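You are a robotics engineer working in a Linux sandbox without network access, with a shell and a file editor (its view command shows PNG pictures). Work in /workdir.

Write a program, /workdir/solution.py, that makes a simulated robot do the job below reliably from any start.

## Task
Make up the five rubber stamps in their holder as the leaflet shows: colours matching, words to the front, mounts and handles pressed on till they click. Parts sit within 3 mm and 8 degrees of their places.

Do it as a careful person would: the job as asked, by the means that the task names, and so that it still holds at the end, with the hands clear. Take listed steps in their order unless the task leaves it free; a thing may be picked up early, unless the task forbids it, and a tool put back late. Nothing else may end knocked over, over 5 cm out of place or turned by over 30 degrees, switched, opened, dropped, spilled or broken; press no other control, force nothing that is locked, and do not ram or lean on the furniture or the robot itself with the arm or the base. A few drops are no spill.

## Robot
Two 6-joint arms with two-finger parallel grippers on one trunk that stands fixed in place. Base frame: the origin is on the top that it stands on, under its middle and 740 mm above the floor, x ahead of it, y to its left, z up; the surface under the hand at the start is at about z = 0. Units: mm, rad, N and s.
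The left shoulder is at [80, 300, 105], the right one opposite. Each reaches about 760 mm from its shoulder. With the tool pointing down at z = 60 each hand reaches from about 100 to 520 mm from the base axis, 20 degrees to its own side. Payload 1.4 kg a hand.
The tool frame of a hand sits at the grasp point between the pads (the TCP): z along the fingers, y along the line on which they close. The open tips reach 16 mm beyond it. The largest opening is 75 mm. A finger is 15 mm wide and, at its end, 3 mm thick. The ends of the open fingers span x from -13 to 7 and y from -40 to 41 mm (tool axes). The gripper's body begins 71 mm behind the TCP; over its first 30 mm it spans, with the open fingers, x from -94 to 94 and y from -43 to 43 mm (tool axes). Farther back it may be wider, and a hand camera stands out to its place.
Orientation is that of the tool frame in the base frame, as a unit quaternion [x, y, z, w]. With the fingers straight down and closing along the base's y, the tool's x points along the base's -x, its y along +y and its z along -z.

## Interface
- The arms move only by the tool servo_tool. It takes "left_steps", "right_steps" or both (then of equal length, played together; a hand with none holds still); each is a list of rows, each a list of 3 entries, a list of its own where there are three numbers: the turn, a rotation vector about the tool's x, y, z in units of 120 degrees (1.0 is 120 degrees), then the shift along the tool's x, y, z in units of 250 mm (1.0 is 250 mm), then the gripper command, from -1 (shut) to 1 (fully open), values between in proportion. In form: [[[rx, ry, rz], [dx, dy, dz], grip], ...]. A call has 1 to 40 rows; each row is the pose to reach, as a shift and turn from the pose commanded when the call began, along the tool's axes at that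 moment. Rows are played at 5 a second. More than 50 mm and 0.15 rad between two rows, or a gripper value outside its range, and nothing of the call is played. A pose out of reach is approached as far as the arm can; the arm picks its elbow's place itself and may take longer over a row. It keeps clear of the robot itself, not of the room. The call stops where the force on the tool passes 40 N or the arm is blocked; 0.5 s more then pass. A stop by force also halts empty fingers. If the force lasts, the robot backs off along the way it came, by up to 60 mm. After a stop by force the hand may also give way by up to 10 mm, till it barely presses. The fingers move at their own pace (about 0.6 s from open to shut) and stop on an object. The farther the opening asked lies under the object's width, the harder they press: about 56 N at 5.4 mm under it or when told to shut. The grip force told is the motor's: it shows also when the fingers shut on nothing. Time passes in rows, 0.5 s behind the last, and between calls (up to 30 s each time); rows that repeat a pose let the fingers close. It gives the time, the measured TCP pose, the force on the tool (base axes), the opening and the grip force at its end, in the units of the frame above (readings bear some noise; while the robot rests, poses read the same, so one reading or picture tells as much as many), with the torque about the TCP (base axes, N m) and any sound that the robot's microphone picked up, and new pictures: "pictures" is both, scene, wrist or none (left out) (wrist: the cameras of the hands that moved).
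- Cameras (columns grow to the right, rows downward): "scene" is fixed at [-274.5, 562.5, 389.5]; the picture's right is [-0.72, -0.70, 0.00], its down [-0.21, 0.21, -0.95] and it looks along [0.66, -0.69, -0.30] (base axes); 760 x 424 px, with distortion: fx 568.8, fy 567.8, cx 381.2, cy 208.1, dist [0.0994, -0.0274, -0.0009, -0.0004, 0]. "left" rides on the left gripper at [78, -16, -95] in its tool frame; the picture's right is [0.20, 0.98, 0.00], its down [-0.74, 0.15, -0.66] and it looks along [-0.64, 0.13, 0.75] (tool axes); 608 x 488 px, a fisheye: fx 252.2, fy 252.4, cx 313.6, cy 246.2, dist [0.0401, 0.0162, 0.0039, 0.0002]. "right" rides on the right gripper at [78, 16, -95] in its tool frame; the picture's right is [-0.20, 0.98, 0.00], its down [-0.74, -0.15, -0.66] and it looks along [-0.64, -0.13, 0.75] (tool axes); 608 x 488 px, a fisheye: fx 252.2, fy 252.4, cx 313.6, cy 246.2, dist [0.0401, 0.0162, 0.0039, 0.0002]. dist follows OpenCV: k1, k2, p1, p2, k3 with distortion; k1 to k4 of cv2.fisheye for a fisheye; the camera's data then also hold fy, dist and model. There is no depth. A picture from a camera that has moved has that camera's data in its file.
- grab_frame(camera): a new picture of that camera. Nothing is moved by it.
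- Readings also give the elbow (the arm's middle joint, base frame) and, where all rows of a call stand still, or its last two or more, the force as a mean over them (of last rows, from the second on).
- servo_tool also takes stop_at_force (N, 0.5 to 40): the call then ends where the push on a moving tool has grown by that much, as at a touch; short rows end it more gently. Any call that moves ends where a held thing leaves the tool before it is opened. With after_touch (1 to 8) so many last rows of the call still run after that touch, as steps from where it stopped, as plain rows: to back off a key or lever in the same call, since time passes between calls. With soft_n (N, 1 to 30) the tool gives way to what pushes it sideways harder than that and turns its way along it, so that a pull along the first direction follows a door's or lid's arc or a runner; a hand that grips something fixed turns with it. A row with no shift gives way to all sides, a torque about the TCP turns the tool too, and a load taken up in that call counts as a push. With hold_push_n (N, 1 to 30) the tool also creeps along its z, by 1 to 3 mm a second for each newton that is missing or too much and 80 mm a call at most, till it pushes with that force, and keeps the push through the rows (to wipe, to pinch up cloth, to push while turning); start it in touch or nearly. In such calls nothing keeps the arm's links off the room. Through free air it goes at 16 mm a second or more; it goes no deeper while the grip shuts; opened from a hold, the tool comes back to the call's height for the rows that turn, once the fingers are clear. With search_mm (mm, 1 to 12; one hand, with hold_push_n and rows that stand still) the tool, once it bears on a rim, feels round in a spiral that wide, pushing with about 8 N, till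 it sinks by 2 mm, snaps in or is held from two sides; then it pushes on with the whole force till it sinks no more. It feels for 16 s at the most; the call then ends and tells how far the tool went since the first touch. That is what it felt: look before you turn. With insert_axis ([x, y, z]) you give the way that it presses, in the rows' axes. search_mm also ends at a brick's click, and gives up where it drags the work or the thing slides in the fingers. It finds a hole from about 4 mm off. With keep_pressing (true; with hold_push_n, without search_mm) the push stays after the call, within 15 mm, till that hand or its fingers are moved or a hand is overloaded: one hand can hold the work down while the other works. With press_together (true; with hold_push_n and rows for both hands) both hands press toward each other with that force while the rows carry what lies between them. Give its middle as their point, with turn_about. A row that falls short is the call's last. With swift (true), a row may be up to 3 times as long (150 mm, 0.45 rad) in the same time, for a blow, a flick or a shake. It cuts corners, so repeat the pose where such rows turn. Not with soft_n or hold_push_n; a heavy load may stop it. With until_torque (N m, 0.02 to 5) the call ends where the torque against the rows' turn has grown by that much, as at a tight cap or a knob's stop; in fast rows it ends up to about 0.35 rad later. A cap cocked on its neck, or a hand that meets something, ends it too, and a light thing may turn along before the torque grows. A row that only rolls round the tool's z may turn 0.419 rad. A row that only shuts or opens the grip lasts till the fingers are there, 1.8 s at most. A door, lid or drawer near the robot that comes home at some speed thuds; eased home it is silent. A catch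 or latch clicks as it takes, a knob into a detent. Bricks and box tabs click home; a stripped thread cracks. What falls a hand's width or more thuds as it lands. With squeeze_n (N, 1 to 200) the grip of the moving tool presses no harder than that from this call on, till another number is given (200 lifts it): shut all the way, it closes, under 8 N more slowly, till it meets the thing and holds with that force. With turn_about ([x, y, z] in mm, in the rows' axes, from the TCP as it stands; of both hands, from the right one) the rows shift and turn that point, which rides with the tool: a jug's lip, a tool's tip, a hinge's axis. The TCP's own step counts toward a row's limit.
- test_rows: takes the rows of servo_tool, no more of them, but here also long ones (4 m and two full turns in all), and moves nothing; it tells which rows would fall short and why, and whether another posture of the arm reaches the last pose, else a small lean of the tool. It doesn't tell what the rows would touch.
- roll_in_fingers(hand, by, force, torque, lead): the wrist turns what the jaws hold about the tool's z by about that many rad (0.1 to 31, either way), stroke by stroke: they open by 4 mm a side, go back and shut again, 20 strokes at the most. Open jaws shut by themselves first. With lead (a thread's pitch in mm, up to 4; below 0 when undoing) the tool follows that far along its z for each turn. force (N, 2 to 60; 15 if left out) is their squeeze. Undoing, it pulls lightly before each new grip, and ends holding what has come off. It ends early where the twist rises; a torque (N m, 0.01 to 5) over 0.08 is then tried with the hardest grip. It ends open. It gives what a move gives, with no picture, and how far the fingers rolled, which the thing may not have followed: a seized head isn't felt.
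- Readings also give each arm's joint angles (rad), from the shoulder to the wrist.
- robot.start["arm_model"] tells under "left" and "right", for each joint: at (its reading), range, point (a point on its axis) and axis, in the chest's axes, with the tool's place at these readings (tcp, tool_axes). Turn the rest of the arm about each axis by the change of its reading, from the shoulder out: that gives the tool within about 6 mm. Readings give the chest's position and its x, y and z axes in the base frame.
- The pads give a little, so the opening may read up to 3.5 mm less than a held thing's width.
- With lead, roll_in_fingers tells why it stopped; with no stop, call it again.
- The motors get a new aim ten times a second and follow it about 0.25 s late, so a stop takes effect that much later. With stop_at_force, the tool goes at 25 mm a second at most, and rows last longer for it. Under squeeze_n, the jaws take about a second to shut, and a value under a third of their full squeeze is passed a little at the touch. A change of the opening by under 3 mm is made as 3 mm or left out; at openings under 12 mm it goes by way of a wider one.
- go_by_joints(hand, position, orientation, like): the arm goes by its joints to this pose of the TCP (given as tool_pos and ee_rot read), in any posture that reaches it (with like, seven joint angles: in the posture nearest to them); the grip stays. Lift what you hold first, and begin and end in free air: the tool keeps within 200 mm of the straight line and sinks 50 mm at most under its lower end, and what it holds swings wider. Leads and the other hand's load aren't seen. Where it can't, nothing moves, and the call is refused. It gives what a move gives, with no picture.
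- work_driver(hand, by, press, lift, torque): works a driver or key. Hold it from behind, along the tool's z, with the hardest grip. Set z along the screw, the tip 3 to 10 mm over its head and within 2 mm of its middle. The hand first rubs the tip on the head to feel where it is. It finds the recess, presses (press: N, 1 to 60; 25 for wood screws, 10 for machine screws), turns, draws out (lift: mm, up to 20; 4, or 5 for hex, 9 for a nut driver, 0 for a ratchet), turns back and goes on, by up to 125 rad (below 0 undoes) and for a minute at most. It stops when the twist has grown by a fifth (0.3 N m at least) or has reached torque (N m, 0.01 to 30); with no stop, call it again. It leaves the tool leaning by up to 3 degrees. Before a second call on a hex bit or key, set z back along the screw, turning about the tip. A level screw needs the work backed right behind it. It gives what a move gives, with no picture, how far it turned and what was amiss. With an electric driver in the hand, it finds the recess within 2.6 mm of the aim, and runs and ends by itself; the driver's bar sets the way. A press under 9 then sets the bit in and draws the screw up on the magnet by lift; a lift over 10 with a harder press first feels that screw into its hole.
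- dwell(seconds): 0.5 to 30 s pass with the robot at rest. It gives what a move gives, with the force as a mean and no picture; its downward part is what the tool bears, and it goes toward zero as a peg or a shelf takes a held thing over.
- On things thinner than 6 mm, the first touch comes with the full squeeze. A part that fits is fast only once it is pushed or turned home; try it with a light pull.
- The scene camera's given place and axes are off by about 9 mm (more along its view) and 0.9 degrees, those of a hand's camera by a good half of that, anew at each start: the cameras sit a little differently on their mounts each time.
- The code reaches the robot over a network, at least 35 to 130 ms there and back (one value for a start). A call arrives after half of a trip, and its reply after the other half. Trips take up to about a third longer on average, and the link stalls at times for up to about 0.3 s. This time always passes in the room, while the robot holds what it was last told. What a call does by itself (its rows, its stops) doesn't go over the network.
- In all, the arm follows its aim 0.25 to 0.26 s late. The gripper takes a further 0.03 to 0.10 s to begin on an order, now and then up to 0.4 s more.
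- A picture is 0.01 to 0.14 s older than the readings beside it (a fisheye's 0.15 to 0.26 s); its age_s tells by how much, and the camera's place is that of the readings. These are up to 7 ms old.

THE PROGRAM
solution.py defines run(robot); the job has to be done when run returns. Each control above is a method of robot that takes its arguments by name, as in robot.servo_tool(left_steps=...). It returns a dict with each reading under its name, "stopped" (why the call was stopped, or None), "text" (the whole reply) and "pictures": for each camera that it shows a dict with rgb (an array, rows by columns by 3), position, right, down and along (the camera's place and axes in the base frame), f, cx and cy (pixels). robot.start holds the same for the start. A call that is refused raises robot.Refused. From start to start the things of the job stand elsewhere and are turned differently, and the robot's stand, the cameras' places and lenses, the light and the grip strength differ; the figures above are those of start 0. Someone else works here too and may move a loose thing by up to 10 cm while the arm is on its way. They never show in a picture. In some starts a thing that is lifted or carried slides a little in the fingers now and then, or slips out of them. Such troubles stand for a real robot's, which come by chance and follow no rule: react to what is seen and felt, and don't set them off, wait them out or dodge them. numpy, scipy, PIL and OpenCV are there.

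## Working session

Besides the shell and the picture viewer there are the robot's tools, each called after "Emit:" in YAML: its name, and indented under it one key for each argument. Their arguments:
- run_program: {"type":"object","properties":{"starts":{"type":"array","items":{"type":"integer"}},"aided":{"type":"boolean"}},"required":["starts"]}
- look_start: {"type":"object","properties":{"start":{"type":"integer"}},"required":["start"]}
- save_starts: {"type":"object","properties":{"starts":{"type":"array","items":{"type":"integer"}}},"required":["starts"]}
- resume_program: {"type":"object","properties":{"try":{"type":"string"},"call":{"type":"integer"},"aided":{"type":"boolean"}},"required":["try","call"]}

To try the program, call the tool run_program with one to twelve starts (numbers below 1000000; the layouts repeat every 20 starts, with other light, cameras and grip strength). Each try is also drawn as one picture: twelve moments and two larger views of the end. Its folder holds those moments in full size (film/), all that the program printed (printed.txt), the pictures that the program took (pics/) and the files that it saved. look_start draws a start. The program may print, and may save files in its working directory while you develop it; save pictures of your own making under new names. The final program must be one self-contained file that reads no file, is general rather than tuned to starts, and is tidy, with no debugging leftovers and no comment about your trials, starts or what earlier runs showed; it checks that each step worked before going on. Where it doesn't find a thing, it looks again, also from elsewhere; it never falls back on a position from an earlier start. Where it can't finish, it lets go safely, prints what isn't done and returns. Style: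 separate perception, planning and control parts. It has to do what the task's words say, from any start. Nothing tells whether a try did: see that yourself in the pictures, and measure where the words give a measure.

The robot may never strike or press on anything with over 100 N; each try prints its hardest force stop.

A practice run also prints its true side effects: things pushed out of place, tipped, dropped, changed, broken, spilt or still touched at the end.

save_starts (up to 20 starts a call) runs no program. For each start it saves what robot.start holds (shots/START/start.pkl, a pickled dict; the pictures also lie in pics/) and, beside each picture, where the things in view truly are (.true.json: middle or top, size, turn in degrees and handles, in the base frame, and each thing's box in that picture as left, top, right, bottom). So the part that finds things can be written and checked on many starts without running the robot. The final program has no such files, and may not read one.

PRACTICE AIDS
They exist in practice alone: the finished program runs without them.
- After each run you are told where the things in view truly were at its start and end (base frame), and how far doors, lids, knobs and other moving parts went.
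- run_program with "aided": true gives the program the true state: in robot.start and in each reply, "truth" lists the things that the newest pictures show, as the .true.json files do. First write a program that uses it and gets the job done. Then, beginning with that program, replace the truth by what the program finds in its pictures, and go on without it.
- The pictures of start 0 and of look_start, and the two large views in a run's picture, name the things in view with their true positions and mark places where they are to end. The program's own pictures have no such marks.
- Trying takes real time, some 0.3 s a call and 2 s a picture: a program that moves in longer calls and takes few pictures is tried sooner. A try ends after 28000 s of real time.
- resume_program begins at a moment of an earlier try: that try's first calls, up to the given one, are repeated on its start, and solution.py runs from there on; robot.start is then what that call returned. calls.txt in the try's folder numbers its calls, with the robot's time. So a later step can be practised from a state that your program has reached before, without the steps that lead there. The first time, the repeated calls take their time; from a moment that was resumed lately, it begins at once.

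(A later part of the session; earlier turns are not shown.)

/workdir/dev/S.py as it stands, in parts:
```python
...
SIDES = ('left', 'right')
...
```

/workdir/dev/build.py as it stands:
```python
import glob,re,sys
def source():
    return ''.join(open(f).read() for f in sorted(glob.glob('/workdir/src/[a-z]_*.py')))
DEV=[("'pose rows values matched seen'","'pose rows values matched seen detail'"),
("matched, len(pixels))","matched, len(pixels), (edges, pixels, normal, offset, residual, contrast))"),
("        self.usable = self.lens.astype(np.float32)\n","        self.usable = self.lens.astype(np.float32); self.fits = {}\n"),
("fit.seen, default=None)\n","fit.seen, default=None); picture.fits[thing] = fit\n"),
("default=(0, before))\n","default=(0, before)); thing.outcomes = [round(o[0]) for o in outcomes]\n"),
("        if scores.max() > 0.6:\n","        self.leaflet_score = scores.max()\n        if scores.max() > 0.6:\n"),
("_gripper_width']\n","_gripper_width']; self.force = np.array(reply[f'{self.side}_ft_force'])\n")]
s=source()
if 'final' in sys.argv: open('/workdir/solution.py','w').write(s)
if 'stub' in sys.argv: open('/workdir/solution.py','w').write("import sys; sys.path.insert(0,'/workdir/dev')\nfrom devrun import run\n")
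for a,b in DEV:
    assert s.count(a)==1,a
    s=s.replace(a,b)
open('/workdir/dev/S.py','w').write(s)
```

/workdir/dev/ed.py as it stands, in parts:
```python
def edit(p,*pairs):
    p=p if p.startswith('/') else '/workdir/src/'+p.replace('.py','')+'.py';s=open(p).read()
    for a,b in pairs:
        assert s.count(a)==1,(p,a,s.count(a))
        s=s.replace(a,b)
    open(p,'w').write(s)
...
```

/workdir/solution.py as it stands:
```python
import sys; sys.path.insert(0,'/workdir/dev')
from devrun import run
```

```bash
cd /workdir && cat src/i_job.py
```

```text
# ======================================================================================
# Control: the job
# ======================================================================================

KINDS = ('die', 'mount', 'handle')
# Views over the table: bearing, radius, height and lean of the tool.
SURVEY = {
    'left': [(5, 170, 195, 22), (-30, 170, 195, 22), (-65, 170, 195, 22), (-100, 170, 195, 22), (-135, 170, 195, 22),
             (-105, 130, 140, 5), (-35, 130, 140, 5), (-60, 190, 260, 38), (10, 190, 260, 38)],
    'right': [(-60, 220, 195, 22), (-28, 220, 195, 22), (4, 220, 195, 22), (36, 220, 195, 22), (68, 220, 195, 22),
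              (35, 130, 140, 5), (-35, 130, 140, 5), (0, 240, 260, 38)],
}
# How these views change from one look over the table to the next: in bearing, radius and height.
SURVEY_CHANGES = ((0, 0, 0), (-16, 70, 0), (11, 110, -20), (-26, -20, 30), (-6, 150, 0))
# For each round of tries at a seat: how far off the opening may be, and the number of tries.
SEARCH_ROUNDS = ((0.5, 4), (0.8, 6), (1.2, 9), (1.7, 14))
# How far a touch is aimed under the rim or the peg's tip, and how far under the seat a part is aimed at last.
TOUCH_DEPTH, SEATED_DEPTH = 6.5, 1.5
# A part has gone in when it ends this far under its highest touch, and within these limits of height over its seat.
GONE_IN = {'die': (1.7, 1.5, 2.8), 'mount': (3.5, 3.3, 5.0), 'handle': (3.5, 7.3, 9.0)}


class Job:
    def __init__(self, robot):
        self.world = World(make_things(), {side: inverse(side, read_pose(robot.start, side)) for side in SIDES})
        self.perception, self.planner = Perception(self.world), Planner(self.world)
        self.arms = {side: Arm(robot, side, self.world) for side in SIDES}
        self.holder, self.rack, self.parts = self.perception.holder, self.perception.rack, self.perception.parts
        self.done, self.clicked, self.presses = set(), set(), Counter()
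        self.survey_changes = cycle(SURVEY_CHANGES)
        for side, arm in self.arms.items():
            self.perception.take(side, robot.start['pictures'][side], arm.width)

    # ---- getting about ----

    def refresh(self):
        """Return from older pictures to the arms as they stand now."""
        for side, arm in self.arms.items():
            self.world.set_joints(side, arm.joints)

    def follow_route(self, arm, joints):
        """Go to these readings if a clear path leads there; returns whether one does."""
        self.refresh()
        route = self.planner.route(arm.side, joints, arm.width) if joint_room(joints) > 0.01 else None
        for via in () if route is None else route:
            arm.trail.append(arm.joints)
            arm.swing(via)
        return route is not None

    def park(self, arm):
        """Take an arm out of the way. An empty hand that is cornered backs out along the way it came."""
        parked = parked_joints(arm.side)
        while np.abs(arm.joints - parked).max() > 0.1 and not self.follow_route(arm, parked):
            if not arm.trail or arm.least_width is not None:
                raise Setback('there is no clear path')
            arm.swing(arm.trail.pop())
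        arm.trail.clear()

    def swing(self, arm, joints):
        """Go to these readings with the other arm out of the way, by way of the parked pose if need be."""
        self.park(self.arms[other_side(arm.side)])
        if self.follow_route(arm, joints):
            return
        with suppress(Setback):
            self.park(arm)
        if not self.follow_route(arm, joints):
            self.world.barred[arm.side].append(joints)
            raise Setback('there is no clear path')

    def travel(self, arm, pose):
        self.swing(arm, self.world.joints_for(arm.side, pose))

    def draw_in(self):
        """Before anything is known of the table, bring both hands in towards their bases."""
        for side, arm in self.arms.items():
            pose = polar_pose(side, arm.joints[0] / DEG, PARKED[side][1] + 20, max(arm.reading[2, 3], 140), 20)
            with suppress(Setback):
                arm.swing(inverse(side, pose))

    # ---- looking ----

    def look(self, arm):
        return self.perception.take(arm.side, arm.snapshot(), arm.width)

    def survey(self):
        """Look over the whole table with both wrists for whatever is not known, from other places each time."""
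        pictures, (offset, outward, up) = [], next(self.survey_changes)
        for side, arm in self.arms.items():
            for bearing, radius, height, lean in SURVEY[side]:
                joints = inverse(side, polar_pose(side, bearing + offset, radius + outward, height + up, lean))
                if self.planner.is_roomy(side, joints[None])[0]:
                    with suppress(Setback):
                        self.swing(arm, joints)
                        pictures.append(self.look(arm))
        self.perception.survey(pictures)
        self.refresh()

    def view(self, spot, leave_out, tried):
        """Take a close picture of a spot from a side not yet tried."""
        choice = self.planner.viewpoint(spot, leave_out, tried)
        if choice is None:
            raise Setback('there is no place to look from')
        arm = self.arms[choice[0]]
        self.travel(arm, choice[1])
        tried.append(self.world.camera_frame(arm.side).pose[:3, 3])
        return self.look(arm)

    def look_closely(self, thing):
        """Whether a thing is made out from near by, from one side or another."""
        tried, pictures = [], []
        for _ in range(4):
            with suppress(Setback):
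                pictures.append(self.view(self.world.middle(thing), self.world.with_riders(thing), tried))
                if self.perception.confirm(thing, pictures):
                    return True
        return False

    def locate(self, thing):
        """Make sure of where a loose thing lies; where it is not, the whole table is looked over anew."""
        for _ in range(3):
            if not thing.known:
                self.survey()
            if thing.known:
                spot = self.world.middle(thing)
                if self.look_closely(thing):
                    return
            thing.refuted = (*thing.refuted, spot) if thing.known else ()
            self.perception.doubt(thing)
        raise NotFound(f'the {thing.name} is not to be found')

    # ---- taking and setting down ----

    def pick(self, part):
        """Take a part; returns the transfer that it is held for."""
        for _ in range(4):
            if not part.sure:
                self.locate(part)
            transfer, planned_for = self.planner.transfer(part), self.world.pose(part)
            if transfer is None:
                part.sure = False
                raise Setback('no hand can take it')
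            arm = self.arms[transfer.side]
            self.travel(arm, approach(planned_for @ transfer.hold, PICK_RISE)[0])
            self.world.unsettle(part, NUDGE * (part.parent is None))
            if self.perception.confirm(part, [self.look(arm)]):
                change = to_twist(inv(planned_for) @ self.world.pose(part))
                if norm(change[:3]) < 8 and norm(change[3:]) < 8 * DEG:
                    self.grip(arm, part, transfer.hold, transfer.width)
                    self.lift(arm, PICK_RISE)
                    return transfer
        raise Setback('it is not where it was seen')

    def grip(self, arm, part, hold, width):
        """From hovering over a part, go down round it and shut the fingers."""
        def tool():
            return self.world.pose(part) @ hold

        arm.opening = min(width + PICK_GAP, MAX_OPENING)
        arm.glide(moved(tool(), Z * (PICK_RISE + 4)))
        arm.descend(tool(), PICK_RISE + 2, PICK_RISE - 2)
        if self.perception.follow_all(self.look(arm), [part])[part] < 0:
            part.sure = False
            raise Setback('it has moved')
        is_round = arm.come_down_to(tool(), PICK_RISE) < 2.2
        if is_round:
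            arm.set_opening(0)
        if not (is_round and -4 < arm.width - width < 2):
            part.sure = False
            self.planner.failed_grasps.append(tool())
            raise Setback('the fingers did not close on it as they should' if is_round else 'the fingers did not get round it')
        self.world.hand_over(part, arm.side)
        self.world.unsettle(part, GRIP_PLAY)
        self.perception.centre_in_hand(part, hold)
        arm.least_width = arm.width - 6

    def lift(self, arm, rise):
        hover, above, _ = approach(arm.pose(), rise)
        arm.glide(above, 4)
        arm.glide(hover)

    def let_go(self, arm, part, onto, pose, rise):
        """Open the fingers on a part that rests in a pose, and draw them clear."""
        arm.least_width = None
        self.world.put(part, onto, pose, spread((4, 4, 0.1), (0.1, 0.1, 3)) if onto is None else spread(0.7, 1.5))
        arm.set_opening(arm.width + 1 + RELEASE_GAP)
        self.lift(arm, rise)
        arm.set_opening(MAX_OPENING)

    def check_hold(self, arm, part, onto, creep=CREEP):
        """See how a part sits in the fingers now, and where the thing under it is."""
        picture = self.look(arm)
        if self.perception.follow_held(picture, part, creep) < 0:
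            raise Setback('it sits askew in the fingers')
        if not self.perception.is_holder_there(picture, part) and onto is not None:
            self.holder.sure = False
            raise Setback('the holder is not where it was')
        if onto is not None and self.perception.lettering(picture, part) < -1:
            raise Setback('its word is at the back')
        if onto in self.done - self.clicked and self.perception.is_gone(picture, onto):
            self.done.remove(onto)
            self.lose(onto)
            raise Setback(f'the {onto.name} is not in its place')

    def set_down(self, arm, part, goal):
        """Put the part in the hand on the table."""
        def tool():
            return goal @ inv(self.world.local_pose(part))

        self.travel(arm, approach(tool(), PICK_RISE)[0])
        with suppress(Setback):
            self.check_hold(arm, part, None)
        arm.glide(moved(tool(), Z * PICK_RISE))
        arm.descend(tool(), 10, 6)
        arm.descend(tool(), 10, -SEATED_DEPTH, bearing_on=True)
        usual = resting_poses(part.kind, part.colour)[0]
        part.tumbled = abs(tilt(goal) - tilt(usual)) > 3 * DEG
        part.sure = not part.tumbled
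        pose = self.world.pose(part)
        self.let_go(arm, part, None, pose if part.tumbled else settled(part, pose, [usual]), PICK_RISE)

    # ---- seating ----

    def seat(self, arm, part, onto, goal):
        """Lower the part in the hand into its pocket, onto its peg or into its hole, by light touches."""
        depth, rim, (drop, lowest, highest) = SEAT_DEPTH[part.kind], 0, GONE_IN[part.kind]

        def tool(spot=(0, 0)):
            return self.world.pose(onto) @ goal @ shift(*spot) @ inv(self.world.local_pose(part))

        def offset():
            return (inv(goal) @ self.world.local_pose_in(part, onto))[:3, 3]

        def touch(spot):
            # A part that meets the rim too high is farther along the line of sight than it was seen.
            eye = transform(inv(self.world.pose(onto) @ goal), self.world.camera_frame(arm.side).pose[:3, 3])
            lead = eye * (1, 1, 0) / norm(eye) * 1.5 * np.clip(rim - depth, 0, 3)
            arm.descend(tool(spot + lead[:2]), depth + 3, depth - TOUCH_DEPTH, bearing_on=True)
            return offset() - lead

        def has_entered():
            arm.lower(depth - TOUCH_DEPTH + SEATED_DEPTH)
            if offset()[2] > 4:
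                arm.lower(5)
            return self.perception.has_entered(self.look(arm), part, onto, goal)

        self.travel(arm, approach(tool(), depth + 10)[0])
        self.check_hold(arm, part, onto)
        arm.glide(moved(tool(), Z * (depth + 10)))
        for number, (doubt, tries) in enumerate(SEARCH_ROUNDS):
            for _ in range(2):
                arm.descend(tool(), depth + 7, depth + 3)
            self.check_hold(arm, part, onto, CREEP * (50 if number else 1))
            search, drift = Search(doubt), np.zeros(2)
            if part.kind == 'die':
                rim = max(rim, touch((2.2, 2.2))[2])
            for count in range(tries):
                spot = search.best()
                reached = touch(spot - drift)
                if reached[2] < np.clip(rim - drop, lowest, highest):
                    if part.kind == 'die' or has_entered():
                        return
                    break
                rim = max(rim, reached[2])
                search.rule_out(reached[:2])
                drift += (reached[:2] - spot) / (count + 2)
            self.unsettle_die(part)
        raise Setback('it does not go in')

    def unsettle_die(self, part):
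        """Whatever bears on a die may shift it within its pocket."""
        if part.kind != 'die':
            self.world.unsettle(self.parts[COLOURS.index(part.colour)], POCKET_SHIFT)

    def check_seated(self, picture, part):
        """Look whether a part sits in its place, from elsewhere if this picture does not show it."""
        seat, tried = self.planner.seat_of(part)[1], []
        while not self.perception.is_seated(picture, part, seat):
            if len(tried) == 2:
                return False
            picture = self.view(self.world.middle(part), [part], tried)
        return True

    def press_again(self, part):
        """Take a seated part anew from above and press it."""
        onto, seat = self.planner.seat_of(part)
        grasp = self.planner.in_place(part)
        if grasp is None:
            raise Setback('no hand can press it')
        arm = self.arms[grasp.side]
        self.travel(arm, approach(self.world.pose(part) @ grasp.hold, PICK_RISE)[0])
        self.perception.follow_all(self.look(arm), [self.holder])
        goal = seat @ turn(Z, heading(self.world.local_pose_in(part, onto)))
        arm.clicks = 0
        self.grip(arm, part, grasp.hold, grasp.width)
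        self.finish_part(arm, part, onto, goal)

    def finish_part(self, arm, part, onto, goal):
        """Press a seated part home, let go of it and check it."""
        if part.kind != 'die':
            with suppress(Setback):
                arm.press(self.world.middle(part))
            self.presses[part] += 1
            self.unsettle_die(part)
            if arm.clicks:
                self.clicked.add(part)
                self.done.add(part)
            elif self.presses[part] < 3:
                raise Setback('it does not click')
        self.let_go(arm, part, onto, goal, SEAT_DEPTH[part.kind] + 10)
        if self.check_seated(self.look(arm), part):
            if part.kind == 'die' or self.presses[part] > 2:
                self.done.add(part)
        elif part not in self.clicked:
            self.lose(part)
            raise Setback('it is not in its place')

    def advance(self, part):
        """Take the next step with a part."""
        for thing in (self.holder, part):
            if not thing.sure:
                self.locate(thing)
        if self.planner.is_at_seat(part):
            self.world.hand_over(part, self.planner.seat_of(part)[0])
            return self.done.add(part) if part.kind == 'die' else self.press_again(part)
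        transfer = self.pick(part)
        arm = self.arms[transfer.side]
        if transfer.onto is None:
            self.planner.stagings[part] += 1
            return self.set_down(arm, part, transfer.goal)
        arm.clicks = 0
        self.seat(arm, part, transfer.onto, transfer.goal)
        self.finish_part(arm, part, transfer.onto, transfer.goal)

    # ---- when something goes wrong ----

    def lose(self, part):
        """A part is somewhere under its last known place; it may lie any way up."""
        pose = moved(self.world.pose(part), Z * min(45 - self.world.middle(part)[2], 0))
        self.world.put(part, None, pose, TUMBLE)
        part.sure, part.tumbled = False, True

    def recover(self, arm, part):
        """Leave a hand empty, open and clear of things."""
        if part.parent == arm.side and arm.width > arm.least_width:
            with suppress(Setback):
                self.lift(arm, PICK_RISE)
            with suppress(Setback):
                if not self.holder.sure:
                    self.locate(self.holder)
            for _ in range(2):
                goal = self.planner.out_of_hand(part, arm.width) if part.parent == arm.side else None
                if goal is not None:
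                    with suppress(Setback):
                        self.set_down(arm, part, goal)
            part.sure = False
        if part.parent == arm.side:
            self.lose(part)
        arm.least_width = None
        if arm.opening < MAX_OPENING:
            arm.set_opening(max(arm.opening, arm.width + RELEASE_GAP))
            with suppress(Setback):
                self.lift(arm, PICK_RISE)
            arm.set_opening(MAX_OPENING)

    # ---- the whole job ----

    def is_due(self, part):
        return part not in self.done and self.planner.seat_of(part)[0] in (self.holder, *self.done)

    def install(self, part):
        setbacks, self.world.barred = 0, {side: [] for side in SIDES}
        for _ in range(12):
            if not self.is_due(part) or setbacks >= 4:
                return
            try:
                self.advance(part)
            except (Setback, ValueError) as setback:
                print(f'{part.name}: {setback}')
                setbacks += 4 if isinstance(setback, NotFound) else 1
                for arm in self.arms.values():
                    with suppress(Setback, ValueError):
                        self.recover(arm, part)
                if setbacks == 3 and not (part.sure or part.tumbled):
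                    self.perception.doubt(part)

    def inspect(self):
        """Look over the finished stamps; returns the parts that are not made fast and seen in their places."""
        missing, picture = [part for part in self.parts if part not in (self.done if part.kind == 'die' else self.clicked)], None
        for part in self.parts:
            if part.kind == 'handle' and part not in missing:
                with suppress(Setback):
                    picture = picture or self.view(self.world.middle(self.holder), self.world.with_riders(self.holder), [])
                    if self.check_seated(picture, part):
                        continue
                missing.append(part)
        return missing

    def run(self):
        self.draw_in()
        self.survey()
        for part in self.parts:
            if part.kind == 'handle' and part.known and not part.sure:
                self.look_closely(part)
        for kinds in (*zip(KINDS), KINDS):
            for part in 2 * self.parts:
                if part.kind in kinds:
                    self.install(part)
        missing = self.inspect()
        for arm in self.arms.values():
            with suppress(Setback):
                self.park(arm)
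        print('Not done: ' + ', '.join(part.name for part in missing) if missing else 'All five stamps are made up.')


def run(robot):
    Job(robot).run()
```

```bash
cd /workdir && grep -n "def follow_held" -A60 src/f_perception.py; grep -n "SLIDE" src/*.py
```

```text
118:    def follow_held(self, picture, part, creep):
119-        """Follow a part in the fingers. It counts as having slid only if that suits the picture far better."""
120-        before = self.world.save()
121-        self.world.unsettle(part, creep)
122-        firm, unslid = self.follow(picture, part), self.world.save()
123-        self.world.restore(before)
124-        self.world.unsettle(part, SLIDE)
125-        slid = self.follow(picture, part)
126-        if slid > 0 and (firm <= 0 or firm < slid / 2 - 2):
127-            return slid
128-        self.world.restore(unslid)
129-        return firm if firm >= 0 else self.follow(picture, part, DIM_SHARE)
130-
131-    def centre_in_hand(self, part, hold):
132-        """The fingers bring what they shut on to their middle and square to their pads."""
133-        middle = KNOB_MIDDLE if part.kind == 'handle' else part.shape.boxes[0][0][:3, 3]
134-        now = self.world.local_pose(part) @ shift(*middle)
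135-        across = inv(hold)[1, :3] if part.kind == 'handle' else np.eye(3)[np.abs(now[1, :3]).argmax()]
136-        across = now[:3, :3] @ across * np.sign(now[1, :3] @ across)
137-        square = make_pose(from_twist(np.r_[0, 0, 0, np.cross(across, Y)])[:3, :3] @ now[:3, :3], now[:3, 3] * (1, 0, 1))
138-        rows = np.diag([0, 1 / 0.7, 0, 1 / DEG, 0, 1 / DEG]) @ np.kron(np.eye(2), square[:3, :3])
139-        self.world.correct(lambda: self.world.frame(part).then(shift(*middle)).seen_from(self.world.frame(part.parent)),
140-                           square, rows, np.zeros(6))
141-
142-    def lettering(self, picture, thing):
143-        """For an upright die or mount: above zero if its word is seen at its front, below if at its back."""
144-        pose = self.world.pose(thing)
145-        if thing.kind not in ('die', 'mount') or pose[2, 2] < 0.9:
146-            return 0.0
147-        return float(np.clip(word_side(picture, thing, inv(self.camera(picture)) @ pose), -2, 2))
148-
149-    def is_holder_there(self, picture, part):
150-        """Follow the holder with what is in it; whether they are where a part in the hand is being taken."""
151-        self.world.unsettle(self.holder, NUDGE)
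152-        seen = self.follow_all(picture, [self.holder], [part])
153-        return seen[self.holder] > 0 or sum(seen.get(thing, 0) for thing in self.world.with_riders(self.holder)) > 5
154-
155-    def is_gone(self, picture, thing):
156-        """Whether neither the edges nor the colours of a thing are where they should be."""
157-        return self.colours_agree(picture, thing) < -0.05 and self.follow(picture, thing, DIM_SHARE) < 0
158-
159-    def has_entered(self, picture, part, onto, goal):
160-        """Whether the part in the hand is straight on its peg or in its hole. The arm is loaded, so nothing is learnt."""
161-        before = self.world.save()
162-        self.follow_all(picture, [self.holder], [part])
163-        is_held = self.follow_held(picture, part, 25 * CREEP) >= 0
164-        entered = is_held and sits_in(part, self.world.local_pose_in(part, onto), goal, 4.5)
165-        self.world.restore(before)
166-        return entered
167-
168-    def is_seated(self, picture, part, seat):
169-        """Whether a part is seen in its seat, level and with its word to the front."""
170-        seen = self.follow_all(picture, [self.holder, part])
171-        if seen[part] <= 0 or not sits_in(part, self.world.local_pose(part), seat) or self.lettering(picture, part) < -0.2:
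172-            return False
173-        level = seat @ turn(Z, heading(inv(seat) @ self.world.local_pose(part)))
174-        rows = np.diag([1 / 0.6, 1 / 0.6, 1 / 0.3, 2 / DEG, 2 / DEG, 0])
175-        return self.world.correct(lambda: self.world.frame(part).seen_from(self.world.frame(part.parent)),
176-                                  level, rows, np.zeros(6))
177-
178-    def confirm(self, thing, pictures):
src/f_perception.py:18:SLIDE = spread((3.5, 0.7, 3.5), (1.5, 7, 1.5))
src/f_perception.py:124:        self.world.unsettle(part, SLIDE)
```

```bash
cd /workdir/dev && cat ed.py && python - <<'E'
from ed import edit
edit('i_job',("        setbacks, self.world.barred = 0, {side: [] for side in SIDES}\n","        setbacks = 0\n"))
E
cd /workdir && python dev/build.py stub && cat dev/zoom.py && grep -n "hy\b" runs/032_start126/log.txt | tail -40
```

```text
def edit(p,*pairs):
    p=p if p.startswith('/') else '/workdir/src/'+p.replace('.py','')+'.py';s=open(p).read()
    for a,b in pairs:
        assert s.count(a)==1,(p,a,s.count(a))
        s=s.replace(a,b)
    open(p,'w').write(s)
def between(p,a,b,new):
    p=p if p.startswith('/') else '/workdir/src/'+p.replace('.py','')+'.py';s=open(p).read()
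    assert s.count(a)==1,(a,s.count(a));i=s.index(a);j=s.index(b,i)
    open(p,'w').write(s[:i]+new+s[j:])
from replay import *
import os
def zoom(pic,w,things,center,size=(150,110),k=5,fits=(),gamma=.7):
    """crop round a world point, with the model edges of things drawn as the world has them"""
    cam=inv(w.camera_frame(pic.side).pose);c=pic.project(transform(cam,center));x0,y0=int(c[0]-size[0]/2),int(c[1]-size[1]/2);x0=max(x0,0);y0=max(y0,0)
    im=pic.rgb[y0:y0+size[1],x0:x0+size[0],::-1];im=np.clip((np.maximum(im,0)/np.percentile(im,98))**gamma*255,0,255).astype(np.uint8)
    im=cv2.resize(im,(size[0]*k,size[1]*k),interpolation=cv2.INTER_CUBIC);P=Perception(w)
    for t in things:
        e,px,*_=visible_edges(pic,t.shape,cam@w.pose(t),P.blockers(pic,t))
        for p in px: cv2.circle(im,tuple(np.int32(((p-(x0,y0)+.5)*k-.5)*16)),24,(255,0,255),-1,16,4)
    return im[::-1,::-1].copy()
def after(run,i):
    """picture i with the world as it was at the next look (same joints)"""
    Ls=get(run,(i,i+1));w,P,by,pic=take(Ls[i]);return Ls[i],w,P,by,pic
if __name__=='__main__':
    run=sys.argv[1];ims=[]
    for i,L in get(run,map(int,sys.argv[2:])).items():
        w,P,by,pic=take(L);t=by[L['part']];w.unsettle(t,CREEP);w.unsettle(by['holder'],NUDGE);P.follow_all(pic,[by['holder'],t])
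        im=zoom(pic,w,[x for x in w.things if x.known],w.middle(t),*([(250,183),3] if os.environ.get("WIDE") else []));cv2.putText(im,str(i),(5,15),0,.5,(0,0,0));ims.append(im)
    grid(ims,2)
135:  look 61 r check_hold<check_hold mr:59/59 H:128/156 R:53/56 L:10/20 db:14/17 dr:13/26 dg:37/39 dy:42/48 dw:30/30 mb:75/85 hb:23/23 hg:58/58 hy:44/56
137:  look 62 r check_hold<check_hold mr:57/59 H:118/158 R:60/60 L:10/15 db:16/17 dg:34/36 dy:50/50 dw:38/38 mb:76/103 hg:49/52 hy:45/56
141:  look 63 r has_entered H:110/155 R:59/59 L:8/13 db:16/17 dg:35/35 dy:49/49 dw:38/38 mb:70/103 hg:49/52 hy:36/54 mr:59/59
148:  look 64 r finish_part H:129/155 mr:53/54 R:65/67 db:14/17 dg:35/38 dy:41/49 dw:30/30 mb:74/81 hg:52/55 hy:44/56 hw:40/40
220:  look 86 r pick H:62/76 hb:44/49 R:38/40 L:2/24 dy:18/19 mg:69/79 my:73/101 mw:71/79 hg:46/56 hy:17/21 hw:34/34
223:  look 87 r grip hb:42/51 H:65/89 R:29/29 L:3/17 dy:21/21 dw:18/18 mg:63/79 my:81/101 mw:72/81 hg:26/27 hy:10/20 hw:37/37
225:  look 88 r check_hold<check_hold hb:28/37 H:62/67 R:59/59 L:14/18 mb:51/69 mg:33/33 hr:44/56 hy:53/58 hw:25/25
227:  look 89 r check_hold<check_hold hb:33/37 H:54/71 R:54/55 L:13/14 mb:42/52 mg:33/37 my:24/24 hr:46/58 hy:52/56
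231:  look 90 r has_entered H:52/70 R:52/54 L:13/13 mb:33/44 mr:26/26 mg:27/29 my:18/22 hr:48/54 hy:49/56 hb:29/37
241:  look 92 r pick H:63/76 hr:33/49 R:30/30 L:21/25 db:14/20 mb:58/66 mr:76/76 mg:64/67 hb:41/43 hy:29/34 hw:23/23
244:  look 93 r grip hr:41/53 H:50/83 R:30/30 L:19/25 db:15/22 mb:78/86 mr:77/77 mg:32/36 hb:58/58 hy:27/37 hw:19/20
246:  look 94 r check_hold<check_hold hr:28/36 H:65/79 R:85/86 L:15/15 mb:25/30 mr:69/69 hb:29/34 hy:47/54 hw:46/47
248:  look 95 r check_hold<check_hold hr:30/37 H:64/74 R:82/82 L:15/15 mb:28/28 mr:51/52 hb:25/34 hy:52/58 hw:36/36
253:  look 96 r has_entered H:68/71 R:79/79 L:14/14 mb:30/30 mr:46/49 hb:24/35 hg:28/37 hy:47/54 hw:28/28 hr:27/36
260:  look 97 r finish_part H:82/91 hr:40/49 R:104/105 L:19/26 mb:26/30 mr:50/51 mg:54/57 my:56/64 mw:37/38 hb:26/34 hy:46/54 hw:19/19
268:  look 100 r check_hold<check_hold hg:33/37 H:87/106 R:63/68 L:16/24 mb:45/48 mr:30/30 mg:57/66 my:58/71 mw:50/54 hb:43/52 hr:28/43 hy:43/54 hw:51/54
270:  look 101 r check_hold<check_hold hg:30/37 H:86/98 R:61/68 L:16/19 db:7/23 mb:46/48 mr:26/26 mg:35/45 my:44/50 mw:58/62 hb:45/47 hr:35/47 hy:43/54 hw:41/42
274:  look 102 r has_entered H:80/95 R:62/68 L:16/18 db:10/23 mb:44/46 mr:26/26 mg:32/42 my:44/46 mw:55/62 hb:37/39 hr:37/47 hy:43/54 hw:38/39 hg:33/37
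281:  look 103 r finish_part H:99/105 hg:41/49 R:106/115 L:26/35 mb:41/48 mr:27/27 mg:33/37 my:61/68 mw:21/24 hb:40/50 hr:31/45 hy:45/54
284:  look 104 r pick H:55/94 hy:30/49 R:45/50 L:15/16 mr:73/77 mg:54/59 my:50/58 hr:49/53 hg:50/56 hw:34/34
287:  look 105 r grip hy:32/50 H:49/78 R:31/34 L:20/24 dr:15/23 mb:26/27 mr:78/84 mg:57/61 my:44/53 hr:54/56 hg:51/54 hw:34/34
289:  look 106 r check_hold<check_hold hy:30/38 H:95/120 R:81/82 L:26/29 mb:13/18 mr:32/36 mg:34/43 my:43/45 mw:37/40 hb:49/52 hr:47/54 hg:49/56
291:  look 107 r check_hold<check_hold hy:28/37 H:97/123 R:57/62 L:20/23 dg:18/18 mb:18/20 mr:41/45 mg:37/45 my:21/24 mw:37/40 hb:55/58 hr:47/56 hg:51/56
296:  look 108 r has_entered H:92/128 R:55/59 L:20/23 dg:18/19 mb:17/17 mr:39/45 mg:38/45 my:11/23 mw:36/40 hb:50/54 hr:45/54 hg:52/54 hy:29/39
305:  look 109 r check_hold<check_hold hy:30/38 H:81/133 L:35/36 db:25/25 dr:26/26 dg:36/36 mb:8/20 mr:23/29 mg:37/48 hb:13/13 hr:36/41 hg:37/41
310:  look 110 r view<look_closely H:62/82 hy:22/49 R:44/46 dg:17/19 mb:37/48 mr:45/48 mg:38/50 hb:50/54 hr:41/54 hg:18/26
311:  look 111 l view<look_closely H:74/96 hy:47/54 db:12/17 dr:17/18 mb:33/45 mr:46/52 mg:21/25 my:23/27 hb:36/42 hr:52/55 hg:51/54
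313:  look 112 r pick H:62/128 hy:25/34 L:36/46 db:18/18 dr:25/26 dg:36/36 mr:16/24 mg:30/40 hb:24/25 hr:18/18 hg:38/42
316:  look 113 r grip hy:22/28 H:19/35 L:29/35 dr:24/26 dg:34/36 dy:31/40 mr:17/24 mg:25/40 my:27/44 hr:30/31 hg:37/42
318:  look 114 r check_hold<check_hold hy:13/13 H:80/94 R:101/121 L:27/28 mr:31/35 mg:33/37 my:18/18 mw:29/31 hb:52/56 hr:41/54 hg:29/45 hw:39/51
320:  look 115 r check_hold<check_hold hy:12/13 H:101/111 R:93/121 L:8/25 mr:29/34 mg:31/37 mw:22/22 hb:48/52 hr:43/56 hg:31/47 hw:41/50
324:  look 116 r has_entered H:94/105 R:92/120 L:10/23 mr:22/28 mg:30/37 mw:17/17 hb:43/47 hr:44/58 hg:36/49 hw:41/53 hy:12/13
331:  look 117 r finish_part H:102/107 hy:22/28 R:96/121 L:25/29 mr:31/36 mg:30/37 my:14/16 mw:21/22 hb:52/56 hr:43/54 hg:32/45 hw:39/51
334:  look 118 r pick H:48/59 hw:41/49 R:57/68 L:12/31 dg:9/21 mr:74/81 mg:69/76 my:41/51 hr:49/56 hg:48/56 hy:34/47
337:  look 119 r grip hw:32/51 H:56/78 R:43/48 L:4/18 dr:16/22 dg:16/20 mb:44/52 mr:66/81 mg:64/76 my:42/52 hb:49/52 hr:50/56 hg:47/56 hy:31/45
339:  look 120 r check_hold<check_hold hw:32/37 H:60/64 R:32/32 mr:33/34 mg:60/75 my:33/49 mw:63/85 hg:30/45 hy:37/41
341:  look 121 r check_hold<check_hold hw:33/37 H:52/57 R:30/30 mg:66/75 my:40/50 mw:56/72 hg:40/51 hy:38/45
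346:  look 122 r has_entered H:50/56 R:29/30 dg:14/15 mg:64/75 my:36/50 mw:55/64 hg:44/58 hy:33/47 hw:32/37
353:  look 123 r finish_part H:57/61 hw:45/49 R:32/32 L:6/12 mr:39/41 mg:64/75 my:34/49 mw:49/64 hg:31/47 hy:33/41
356:  look 124 r view<inspect H:89/103 hb:50/56 R:98/104 L:28/36 mb:44/50 mr:27/28 mg:27/40 my:37/46 hr:37/49 hg:38/49 hy:26/32 hw:23/24
```

```bash
cd /workdir/dev && sed -n 284,332p ../runs/032_start126/log.txt | cut -c1-200; OMP_NUM_THREADS=1 python zoom.py 032_start126 106 107 100 101
```

```text
  look 104 r pick H:55/94 hy:30/49 R:45/50 L:15/16 mr:73/77 mg:54/59 my:50/58 hr:49/53 hg:50/56 hw:34/34
  grip right [ 415. -159.   59.] lean 0 w 26.6 hold [-0.1 -0.  53. ] room 0.47
  down 3.0>3.0 1.8>1.8 0.0>0.0
  look 105 r grip hy:32/50 H:49/78 R:31/34 L:20/24 dr:15/23 mb:26/27 mr:78/84 mg:57/61 my:44/53 hr:54/56 hg:51/54 hw:34/34
  gripped 25.2 inhand [ 0.3  0.1  0.4  0.  -0.2 -0. ]
  look 106 r check_hold<check_hold hy:30/38 H:95/120 R:81/82 L:26/29 mb:13/18 mr:32/36 mg:34/43 my:43/45 mw:37/40 hb:49/52 hr:47/54 hg:49/56
    before [ 2.2 -0.8 46.  -0.1 -0.3  0.7] after [ 4.   0.8 41.9  0.8 -1.   1. ] inhand [ 2.1  1.  -3.8  1.1 -0.9 -0. ] w 25.2
  look 107 r check_hold<check_hold hy:28/37 H:97/123 R:57/62 L:20/23 dg:18/18 mb:18/20 mr:41/45 mg:37/45 my:21/24 mw:37/40 hb:55/58 hr:47/56 hg:51/56
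    before [-1.4 -0.3 13.2 -0.   0.3 -0.4] after [-0.9 -0.8 12.6 -0.3  0.2 -0.4] inhand [ 2.7  1.1 -4.4  0.9 -0.9 -0. ] w 25.2
      654 [ 0.6  0.4  5.1  0.  -0.1  0.4] F [1.1 0.  2.6] 
      655 [ 0.7  0.2  4.7  0.  -0.1  0.4] F [ 1.  -0.1  5.7] 
      656 [ 0.7 -0.1  4.1 -0.3 -0.6  0.3] F [1.2 0.1 8.8] 
  look 108 r has_entered H:92/128 R:55/59 L:20/23 dg:18/19 mb:17/17 mr:39/45 mg:38/45 my:11/23 mw:36/40 hb:50/54 hr:45/54 hg:52/54 hy:29/39
    entered True
  seated [ 0.1 -0.6  3.9 -0.3 -0.6  0.4]
      659 [ 0.3  0.7  1.6  0.  -0.8  0.3] F [-1.2 -0.6 24.5] 
      660 [-2.   1.5 -0.1  0.  -0.2  0.3] F [-0.2  0.  27.5] 
      661 [-2.4  1.1 -2.6  0.1  0.2  0.4] F [-0.5 -0.7 30.6] 
      662 [-2.6  1.  -3.1  0.   0.3  0.3] F [ 0.1  0.4 32. ] 
      663 [ 0.1 -1.4  3.9 -0.6 -0.7  0.2] F [-0.2  0.2  7.5] 
  !! SETBACK yellow handle it does not click
  look 109 r check_hold<check_hold hy:30/38 H:81/133 L:35/36 db:25/25 dr:26/26 dg:36/36 mb:8/20 mr:23/29 mg:37/48 hb:13/13 hr:36/41 hg:37/41
    before [-132.   240.4    0.8   19.7  -39.8   -7.2] after [-132.7  240.    -0.4   19.4  -39.5   -7. ] inhand [ 3.1  1.2 -4.9  0.7 -0.7 -0. ] w 25.2
      673 [-113.7  247.9  -32.7   20.1  -40.2   -7.2] F [ 0.7 -0.2  1.9] 
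  let_go None [177.6 -72.5   1.4] clicks 0
== yellow handle call 677 t 1125 real 872
  look 110 r view<look_closely H:62/82 hy:22/49 R:44/46 dg:17/19 mb:37/48 mr:45/48 mg:38/50 hb:50/54 hr:41/54 hg:18/26
  look 111 l view<look_closely H:74/96 hy:47/54 db:12/17 dr:17/18 mb:33/45 mr:46/52 mg:21/25 my:23/27 hb:36/42 hr:52/55 hg:51/54
  located yellow handle [155.1 -81.8  11.7] tilt 81 head -150 True [24, 33, -3, 6, 25, 28, 29, -9, 11, 36, 1, -7]
  look 112 r pick H:62/128 hy:25/34 L:36/46 db:18/18 dr:25/26 dg:36/36 mr:16/24 mg:30/40 hb:24/25 hr:18/18 hg:38/42
  grip right [140. -91.  23.] lean 44 w 26.6 hold [-7.  -0.  52.1] room 0.40
  down 3.0>2.9 1.3>1.2 0.5>0.5
  look 113 r grip hy:22/28 H:19/35 L:29/35 dr:24/26 dg:34/36 dy:31/40 mr:17/24 mg:25/40 my:27/44 hr:30/31 hg:37/42
  gripped 25.2 inhand [ 0.3 -0.1 -0.4 -0.1  0.1 -0.1]
  look 114 r check_hold<check_hold hy:13/13 H:80/94 R:101/121 L:27/28 mr:31/35 mg:33/37 my:18/18 mw:29/31 hb:52/56 hr:41/54 hg:29/45 hw:39/51
    before [-14.2   1.   38.7   0.5  -0.   -0.3] after [-14.4   1.4  39.1   0.5  -0.4  -0.2] inhand [-0.3 -0.1 -0.1 -0.1 -0.3 -0.1] w 25.2
  look 115 r check_hold<check_hold hy:12/13 H:101/111 R:93/121 L:8/25 mr:29/34 mg:31/37 mw:22/22 hb:48/52 hr:43/56 hg:31/47 hw:41/50
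    before [-0.4  0.9 12.7 -0.2  0.  -0.1] after [-1.4  0.7 12.5 -0.1  0.  -0.2] inhand [-0.3 -0.1 -0.  -0.1 -0.3 -0.1] w 25.2
      716 [ 0.4 -0.7  3.2 -0.1  0.1  0. ] F [-0.3  0.3  0.7] 
      717 [ 1.5 -1.5  1.7 -0.3 -0.4  0.1] F [ 0.2 -0.9  2.5] 
  look 116 r has_entered H:94/105 R:92/120 L:10/23 mr:22/28 mg:30/37 mw:17/17 hb:43/47 hr:44/58 hg:36/49 hw:41/53 hy:12/13
    entered True
  seated [ 0.5 -1.2  1.8 -0.3 -0.3  0.1]
   call 720 servo_tool None ['heard: snap']
      720 [-2.8 -2.3 -4.4 -0.6  1.  -0. ] F [-0.3  0.4 17.3] 
      721 [ 2.  -1.   1.3 -0.2 -0.6  0.3] F [-0.6 -0.3  0.5] 
  let_go yellow mount [ 323.8 -300.5   35.6] clicks 1
  look 117 r finish_part H:102/107 hy:22/28 R:96/121 L:25/29 mr:31/36 mg:30/37 my:14/16 mw:21/22 hb:52/56 hr:43/54 hg:32/45 hw:39/51
  check True [  0.2   0.   -0.    0.2   0.1 135. ]
```

View /workdir/pics/m.png

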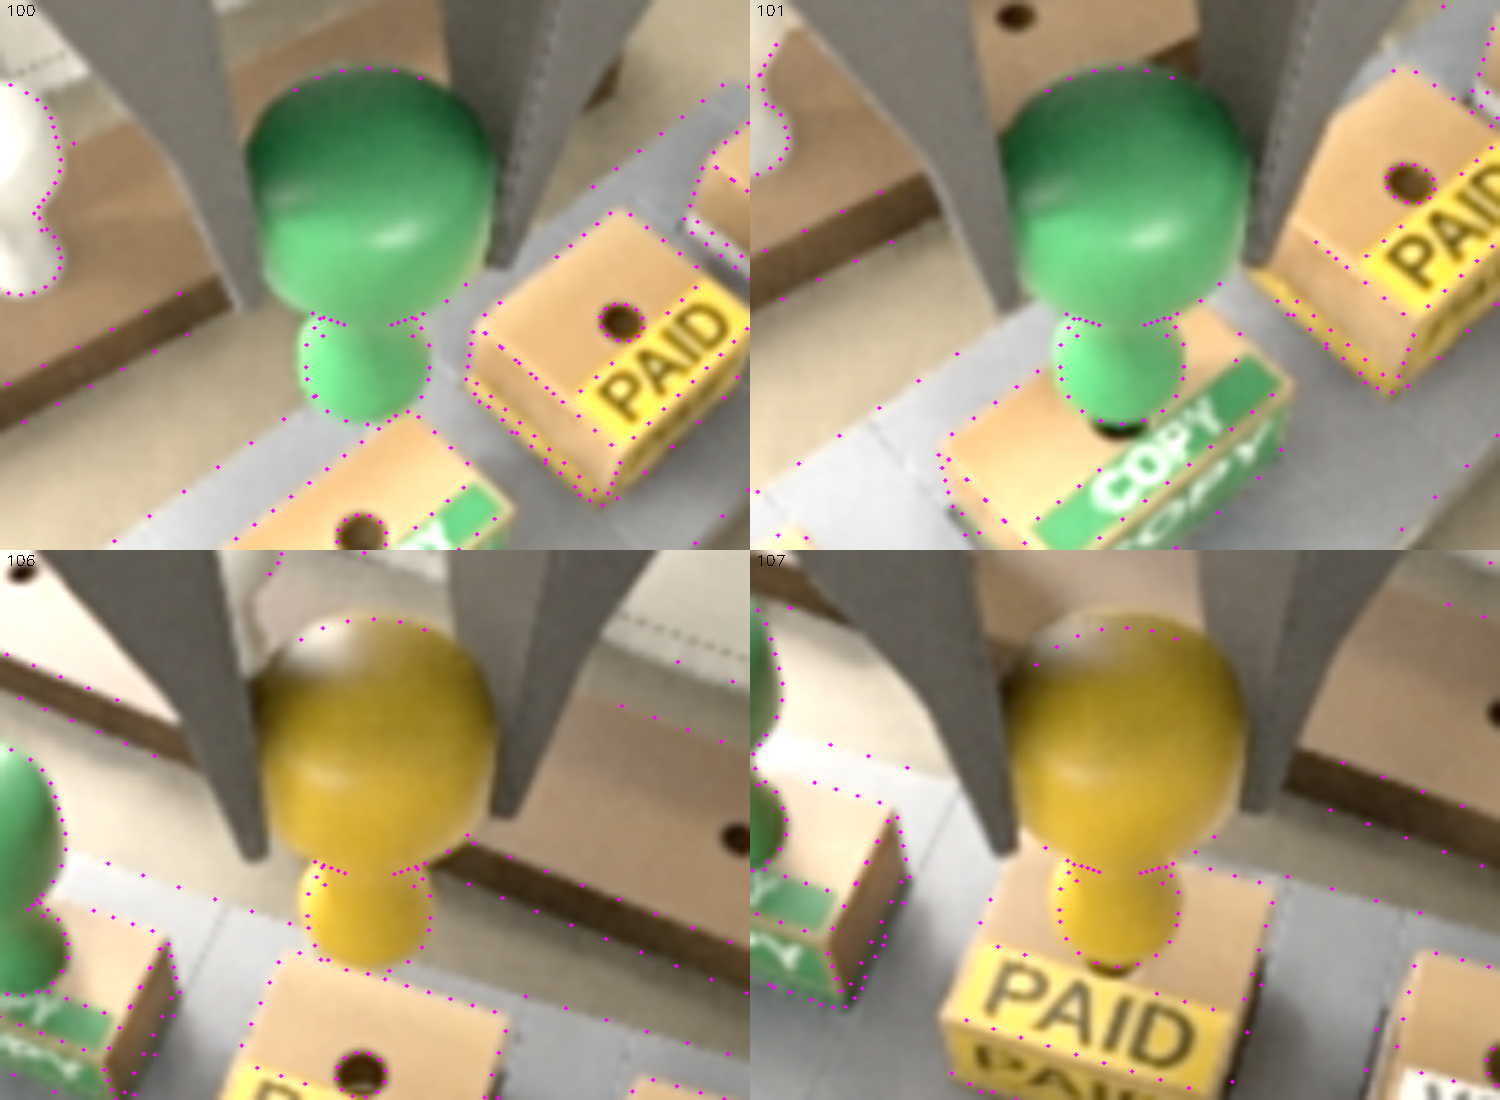

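```bash
cd /workdir/dev && cat replay.py | head -60; ls ../runs | tr '\n' ' '; sed -n 1,117p ../src/f_perception.py
```

```text
from common import *
def looks(run):
    f=open(f'/workdir/runs/{run}/looks.pkl','rb')
    while True:
        try: yield pickle.load(f)
        except EOFError: return
def get(run,ids):
    ids=set(ids);out={}
    for L in looks(run):
        if L['i'] in ids: out[L['i']]=L
        if len(out)==len(ids): break
    return out
def data_of(L):
    d=dict(L['data']);d['rgb']=cv2.imdecode(d['rgb'],1);return d
def restore(L,w=None):
    if w is None: w=World(make_things(),L['joints'])
    by={t.name:t for t in w.things}
    w.state=L['state'].copy();w.covariance=L['cov'].astype(float);w.joints=dict(L['joints'])
    for t,d in zip(w.things,L['things']):
        t.parent=by.get(d['parent'],d['parent']);t.anchor=d['anchor'];t.sure=d['sure'];t.tumbled=d['tumbled']
    P=Perception(w);P.finger_fits=dict(L['ff']);return w,P,by
def take(L,w=None):
    w,P,by=restore(L,w);return w,P,by,P.take(L['side'],data_of(L),L['width'])
def survey_pics(run):
    Ls=[]
    for L in looks(run):
        if L['tag']!='survey': break
        Ls.append(L)
    w,P,by=restore(Ls[0]);pics=[P.take(L['side'],data_of(L),L['width']) for L in Ls]
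    return w,P,by,pics
def saved_pics(run):
    """pictures of a try of the self-contained program, in order"""
    out=[]
    for f in sorted(glob.glob(f'/workdir/runs/{run}/pics/*.json'),key=lambda f:(int(os.path.basename(f).split('_')[0]),f)):
        side=f.split('_')[-1][:-5]
        if side not in SIDES: continue
        d=json.load(open(f));d['rgb']=cv2.imread(f[:-4]+'png')[...,::-1].copy();out.append((side,d))
    return out
def start_world(ps):
    j={}
    for side,d in ps[:2]: j[side]=inverse(side,Picture(d).read_pose@inv(camera_mount(side)))
    w=World(make_things(),j);P=Perception(w)
    for side,d in ps[:2]: P.take(side,d,74.9)
    return w,P,{t.name:t for t in w.things}
_survey_pics=survey_pics
def survey_pics(run):
    if os.path.exists(f'/workdir/runs/{run}/looks.pkl'): return _survey_pics(run)
    ps=saved_pics(run);w,P,by=start_world(ps);n=2
    while ps[n][0]=='left': n+=1
    n=min(n+8,next((k for k in range(n,len(ps)) if ps[k][0]=='left'),99))
    return w,P,by,[P.take(s,d,74.9) for s,d in ps[2:n]]
002_start1 003_start0 004_start0 005_start19 006_start0 006_start11 006_start8 007_start11 008_start14 009_start20 009_start21 009_start25 009_start27 009_start29 009_start32 009_start33 009_start35 009_start36 009_start37 009_start38 009_start39 010_start0 011_start14 011_start8 012_start8 013_start8 014_start8 015_start1 015_start8 016_start1 017_start1 018_start1 019_start0 019_start1 019_start19 019_start7 020_start19 021_start19 021_start8 022_start0 022_start1 023_start10 023_start12 023_start13 023_start15 023_start16 023_start17 023_start2 023_start3 023_start4 023_start5 023_start6 023_start9 024_start42 024_start44 024_start46 024_start49 024_start51 024_start53 024_start54 024_start57 025_start60 025_start61 026_start63 026_start65 026_start66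 026_start67 026_start68 026_start70 026_start71 026_start72 027_start75 027_start78 027_start83 027_start84 027_start86 027_start87 027_start89 027_start93 028_start7 029_start107 029_start73 029_start80 029_start94 029_start95 029_start96 029_start97 029_start99 030_start101 030_start102 030_start103 030_start104 030_start105 030_start106 030_start108 030_start109 031_start106 032_start110 032_start111 032_start112 032_start113 032_start118 032_start124 032_start126 032_start128 # ======================================================================================
# Perception: finding and following the things
# ======================================================================================

Sighting = namedtuple('Sighting', 'picture pose score')
NO_BOXES = Boxes([])
# The share of a thing's edges that has to be found; in deep shadow fewer of them show.
MATCH_SHARE, DIM_SHARE = 0.6, 0.45
# With less support than this from a look over the table, a find may be a mistake.
FIRM_SUPPORT = 40.0
# Nothing is looked for far behind the robot or on the foot of its post.
TABLE_REAR, POST_RADIUS = -220.0, 58.0
# How a thing may have moved on the table, and between the fingers.
NUDGE = spread((0.4, 0.4, 0), (0, 0, 0.15))
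SHOVE = spread((5, 5, 0), (0, 0, 2))
GRIP_PLAY = spread((0.4, 1.5, 0.4), (1.5, 0.5, 2.0))
CREEP = spread(0.07, 0.15)
SLIDE = spread((3.5, 0.7, 3.5), (1.5, 7, 1.5))
POCKET_SHIFT = spread((0.6, 0.6, 0), (0, 0, 0.6))
TUMBLE = spread(3.5, 7)


def make_things():
    things = [Thing('holder', None, holder_shape()), Thing('rack', None, rack_shape()), Thing('leaflet', None, leaflet_shape())]
    for kind, make_shape in (('die', die_shape), ('mount', mount_shape), ('handle', HandleShape)):
        things += [Thing(kind, colour, make_shape(colour)) for colour in COLOURS]
    return things


class Perception:
    """Brings the world up to date with the pictures."""

    def __init__(self, world):
        self.world = world
        self.holder, self.rack, self.leaflet, *self.parts = world.things
        self.finger_fits = dict.fromkeys(SIDES, 0)

    def take(self, side, data, opening):
        """Make a picture ready; the first ones of a camera also show how it sits on its hand."""
        picture = Picture(data)
        picture.side, picture.joints = side, inverse(side, picture.read_pose @ inv(camera_mount(side)))
        self.world.set_joints(side, picture.joints)
        if self.finger_fits[side] < 10 and opening > 70:
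            self.finger_fits[side] += self.fit_fingers(picture, finger_shape(opening))
        picture.mask_fingers(self.world.mount(side), opening)
        picture.relate_to_table(self.camera(picture), Boxes(self.world.boxes()))
        return picture

    def camera(self, picture):
        self.world.set_joints(picture.side, picture.joints)
        return self.world.camera_frame(picture.side).pose

    def predictor(self, picture, of):
        self.world.set_joints(picture.side, picture.joints)
        return lambda: self.world.frame(of).seen_from(self.world.camera_frame(picture.side))

    def blockers(self, picture, thing):
        to_camera = inv(self.camera(picture))
        return Boxes([(to_camera @ pose, half) for pose, half in self.world.boxes([thing])])

    def fit_fingers(self, picture, shape):
        predict = self.predictor(picture, picture.side)
        frame = predict()
        pose, covariance = frame.pose, self.world.uncertainty(frame)
        if not self.finger_fits[picture.side]:
            pose = search_pose(picture, shape, pose, 1.5 * covariance, NO_BOXES, picture.usable, 2000)
        fit = fit_edges(picture, shape, pose, (frame.pose, covariance), NO_BOXES)
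        return bool(fit and fit.matched > 0.75 * fit.seen and self.world.correct(predict, fit.pose, fit.rows, fit.values, 30))

    # ---- things whose place is known ----

    def follow(self, picture, thing, share=MATCH_SHARE):
        """Refine a known thing. Above zero if it is there, below if it is not, zero if that can't be told."""
        predict = self.predictor(picture, thing)
        frame, blockers = predict(), self.blockers(picture, thing)
        covariance = self.world.uncertainty(frame)
        if len(visible_edges(picture, thing.shape, frame.pose, blockers)[1]) < max(12, len(thing.shape.edges) // 12):
            return 0.0
        doubt = np.sqrt(np.trace(covariance[:3, :3]) + 400 * np.trace(covariance[3:, 3:]))
        blur = doubt * picture.focal[0] / norm(frame.pose[:3, 3])
        starts = [frame.pose]
        if blur > 2.5:
            starts.append(search_pose(picture, thing.shape, frame.pose, 1.5 * covariance, blockers, picture.usable,
                                      int(np.clip(60 * blur, 200, 1200))))
        fits = [fit_edges(picture, thing.shape, start, (frame.pose, covariance), blockers, (3, 2, 2)) for start in starts]
        fit = max(filter(None, fits), key=lambda fit: fit.matched - MATCH_SHARE * fit.seen, default=None)
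        if not fit:
            return 0.0
        support = fit.matched - share * fit.seen
        if support > 0 and self.world.correct(predict, fit.pose, fit.rows, fit.values, 30):
            return support
        return min(support, -1.0)

    def follow_all(self, picture, first=(), leave_out=()):
        """Follow everything near the camera; the big things come first, as they fix the arm best."""
        eye = self.camera(picture)[:3, 3]
        near = [thing for thing in self.world.things if thing.known and thing not in (*first, *leave_out)
                and norm(self.world.pose(thing)[:3, 3] - eye) < (350 if thing in self.parts else 650)]
        seen = {}
        for thing in [*first, *near]:
            seen[thing] = self.follow(picture, thing)
            if seen[thing] < 0 and thing in first:
                seen[thing] = self.follow_loosely(picture, thing, SHOVE * (thing.parent is None))
            if seen[thing] < 0 and thing in first and thing.sure:
                seen[thing] = self.follow(picture, thing, DIM_SHARE)
        return seen

    def follow_loosely(self, picture, thing, freedom):
        """Follow a thing that may have moved by so much along its parent's axes, with less trust in the arm."""
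        before = self.world.save()
        self.world.unsettle(thing, freedom)
        self.world.loosen((picture.side, 'play'), 9 * World.ARM_ERRORS['play'])
        support = self.follow(picture, thing)
        if support <= 0:
            self.world.restore(before)
        return support
```

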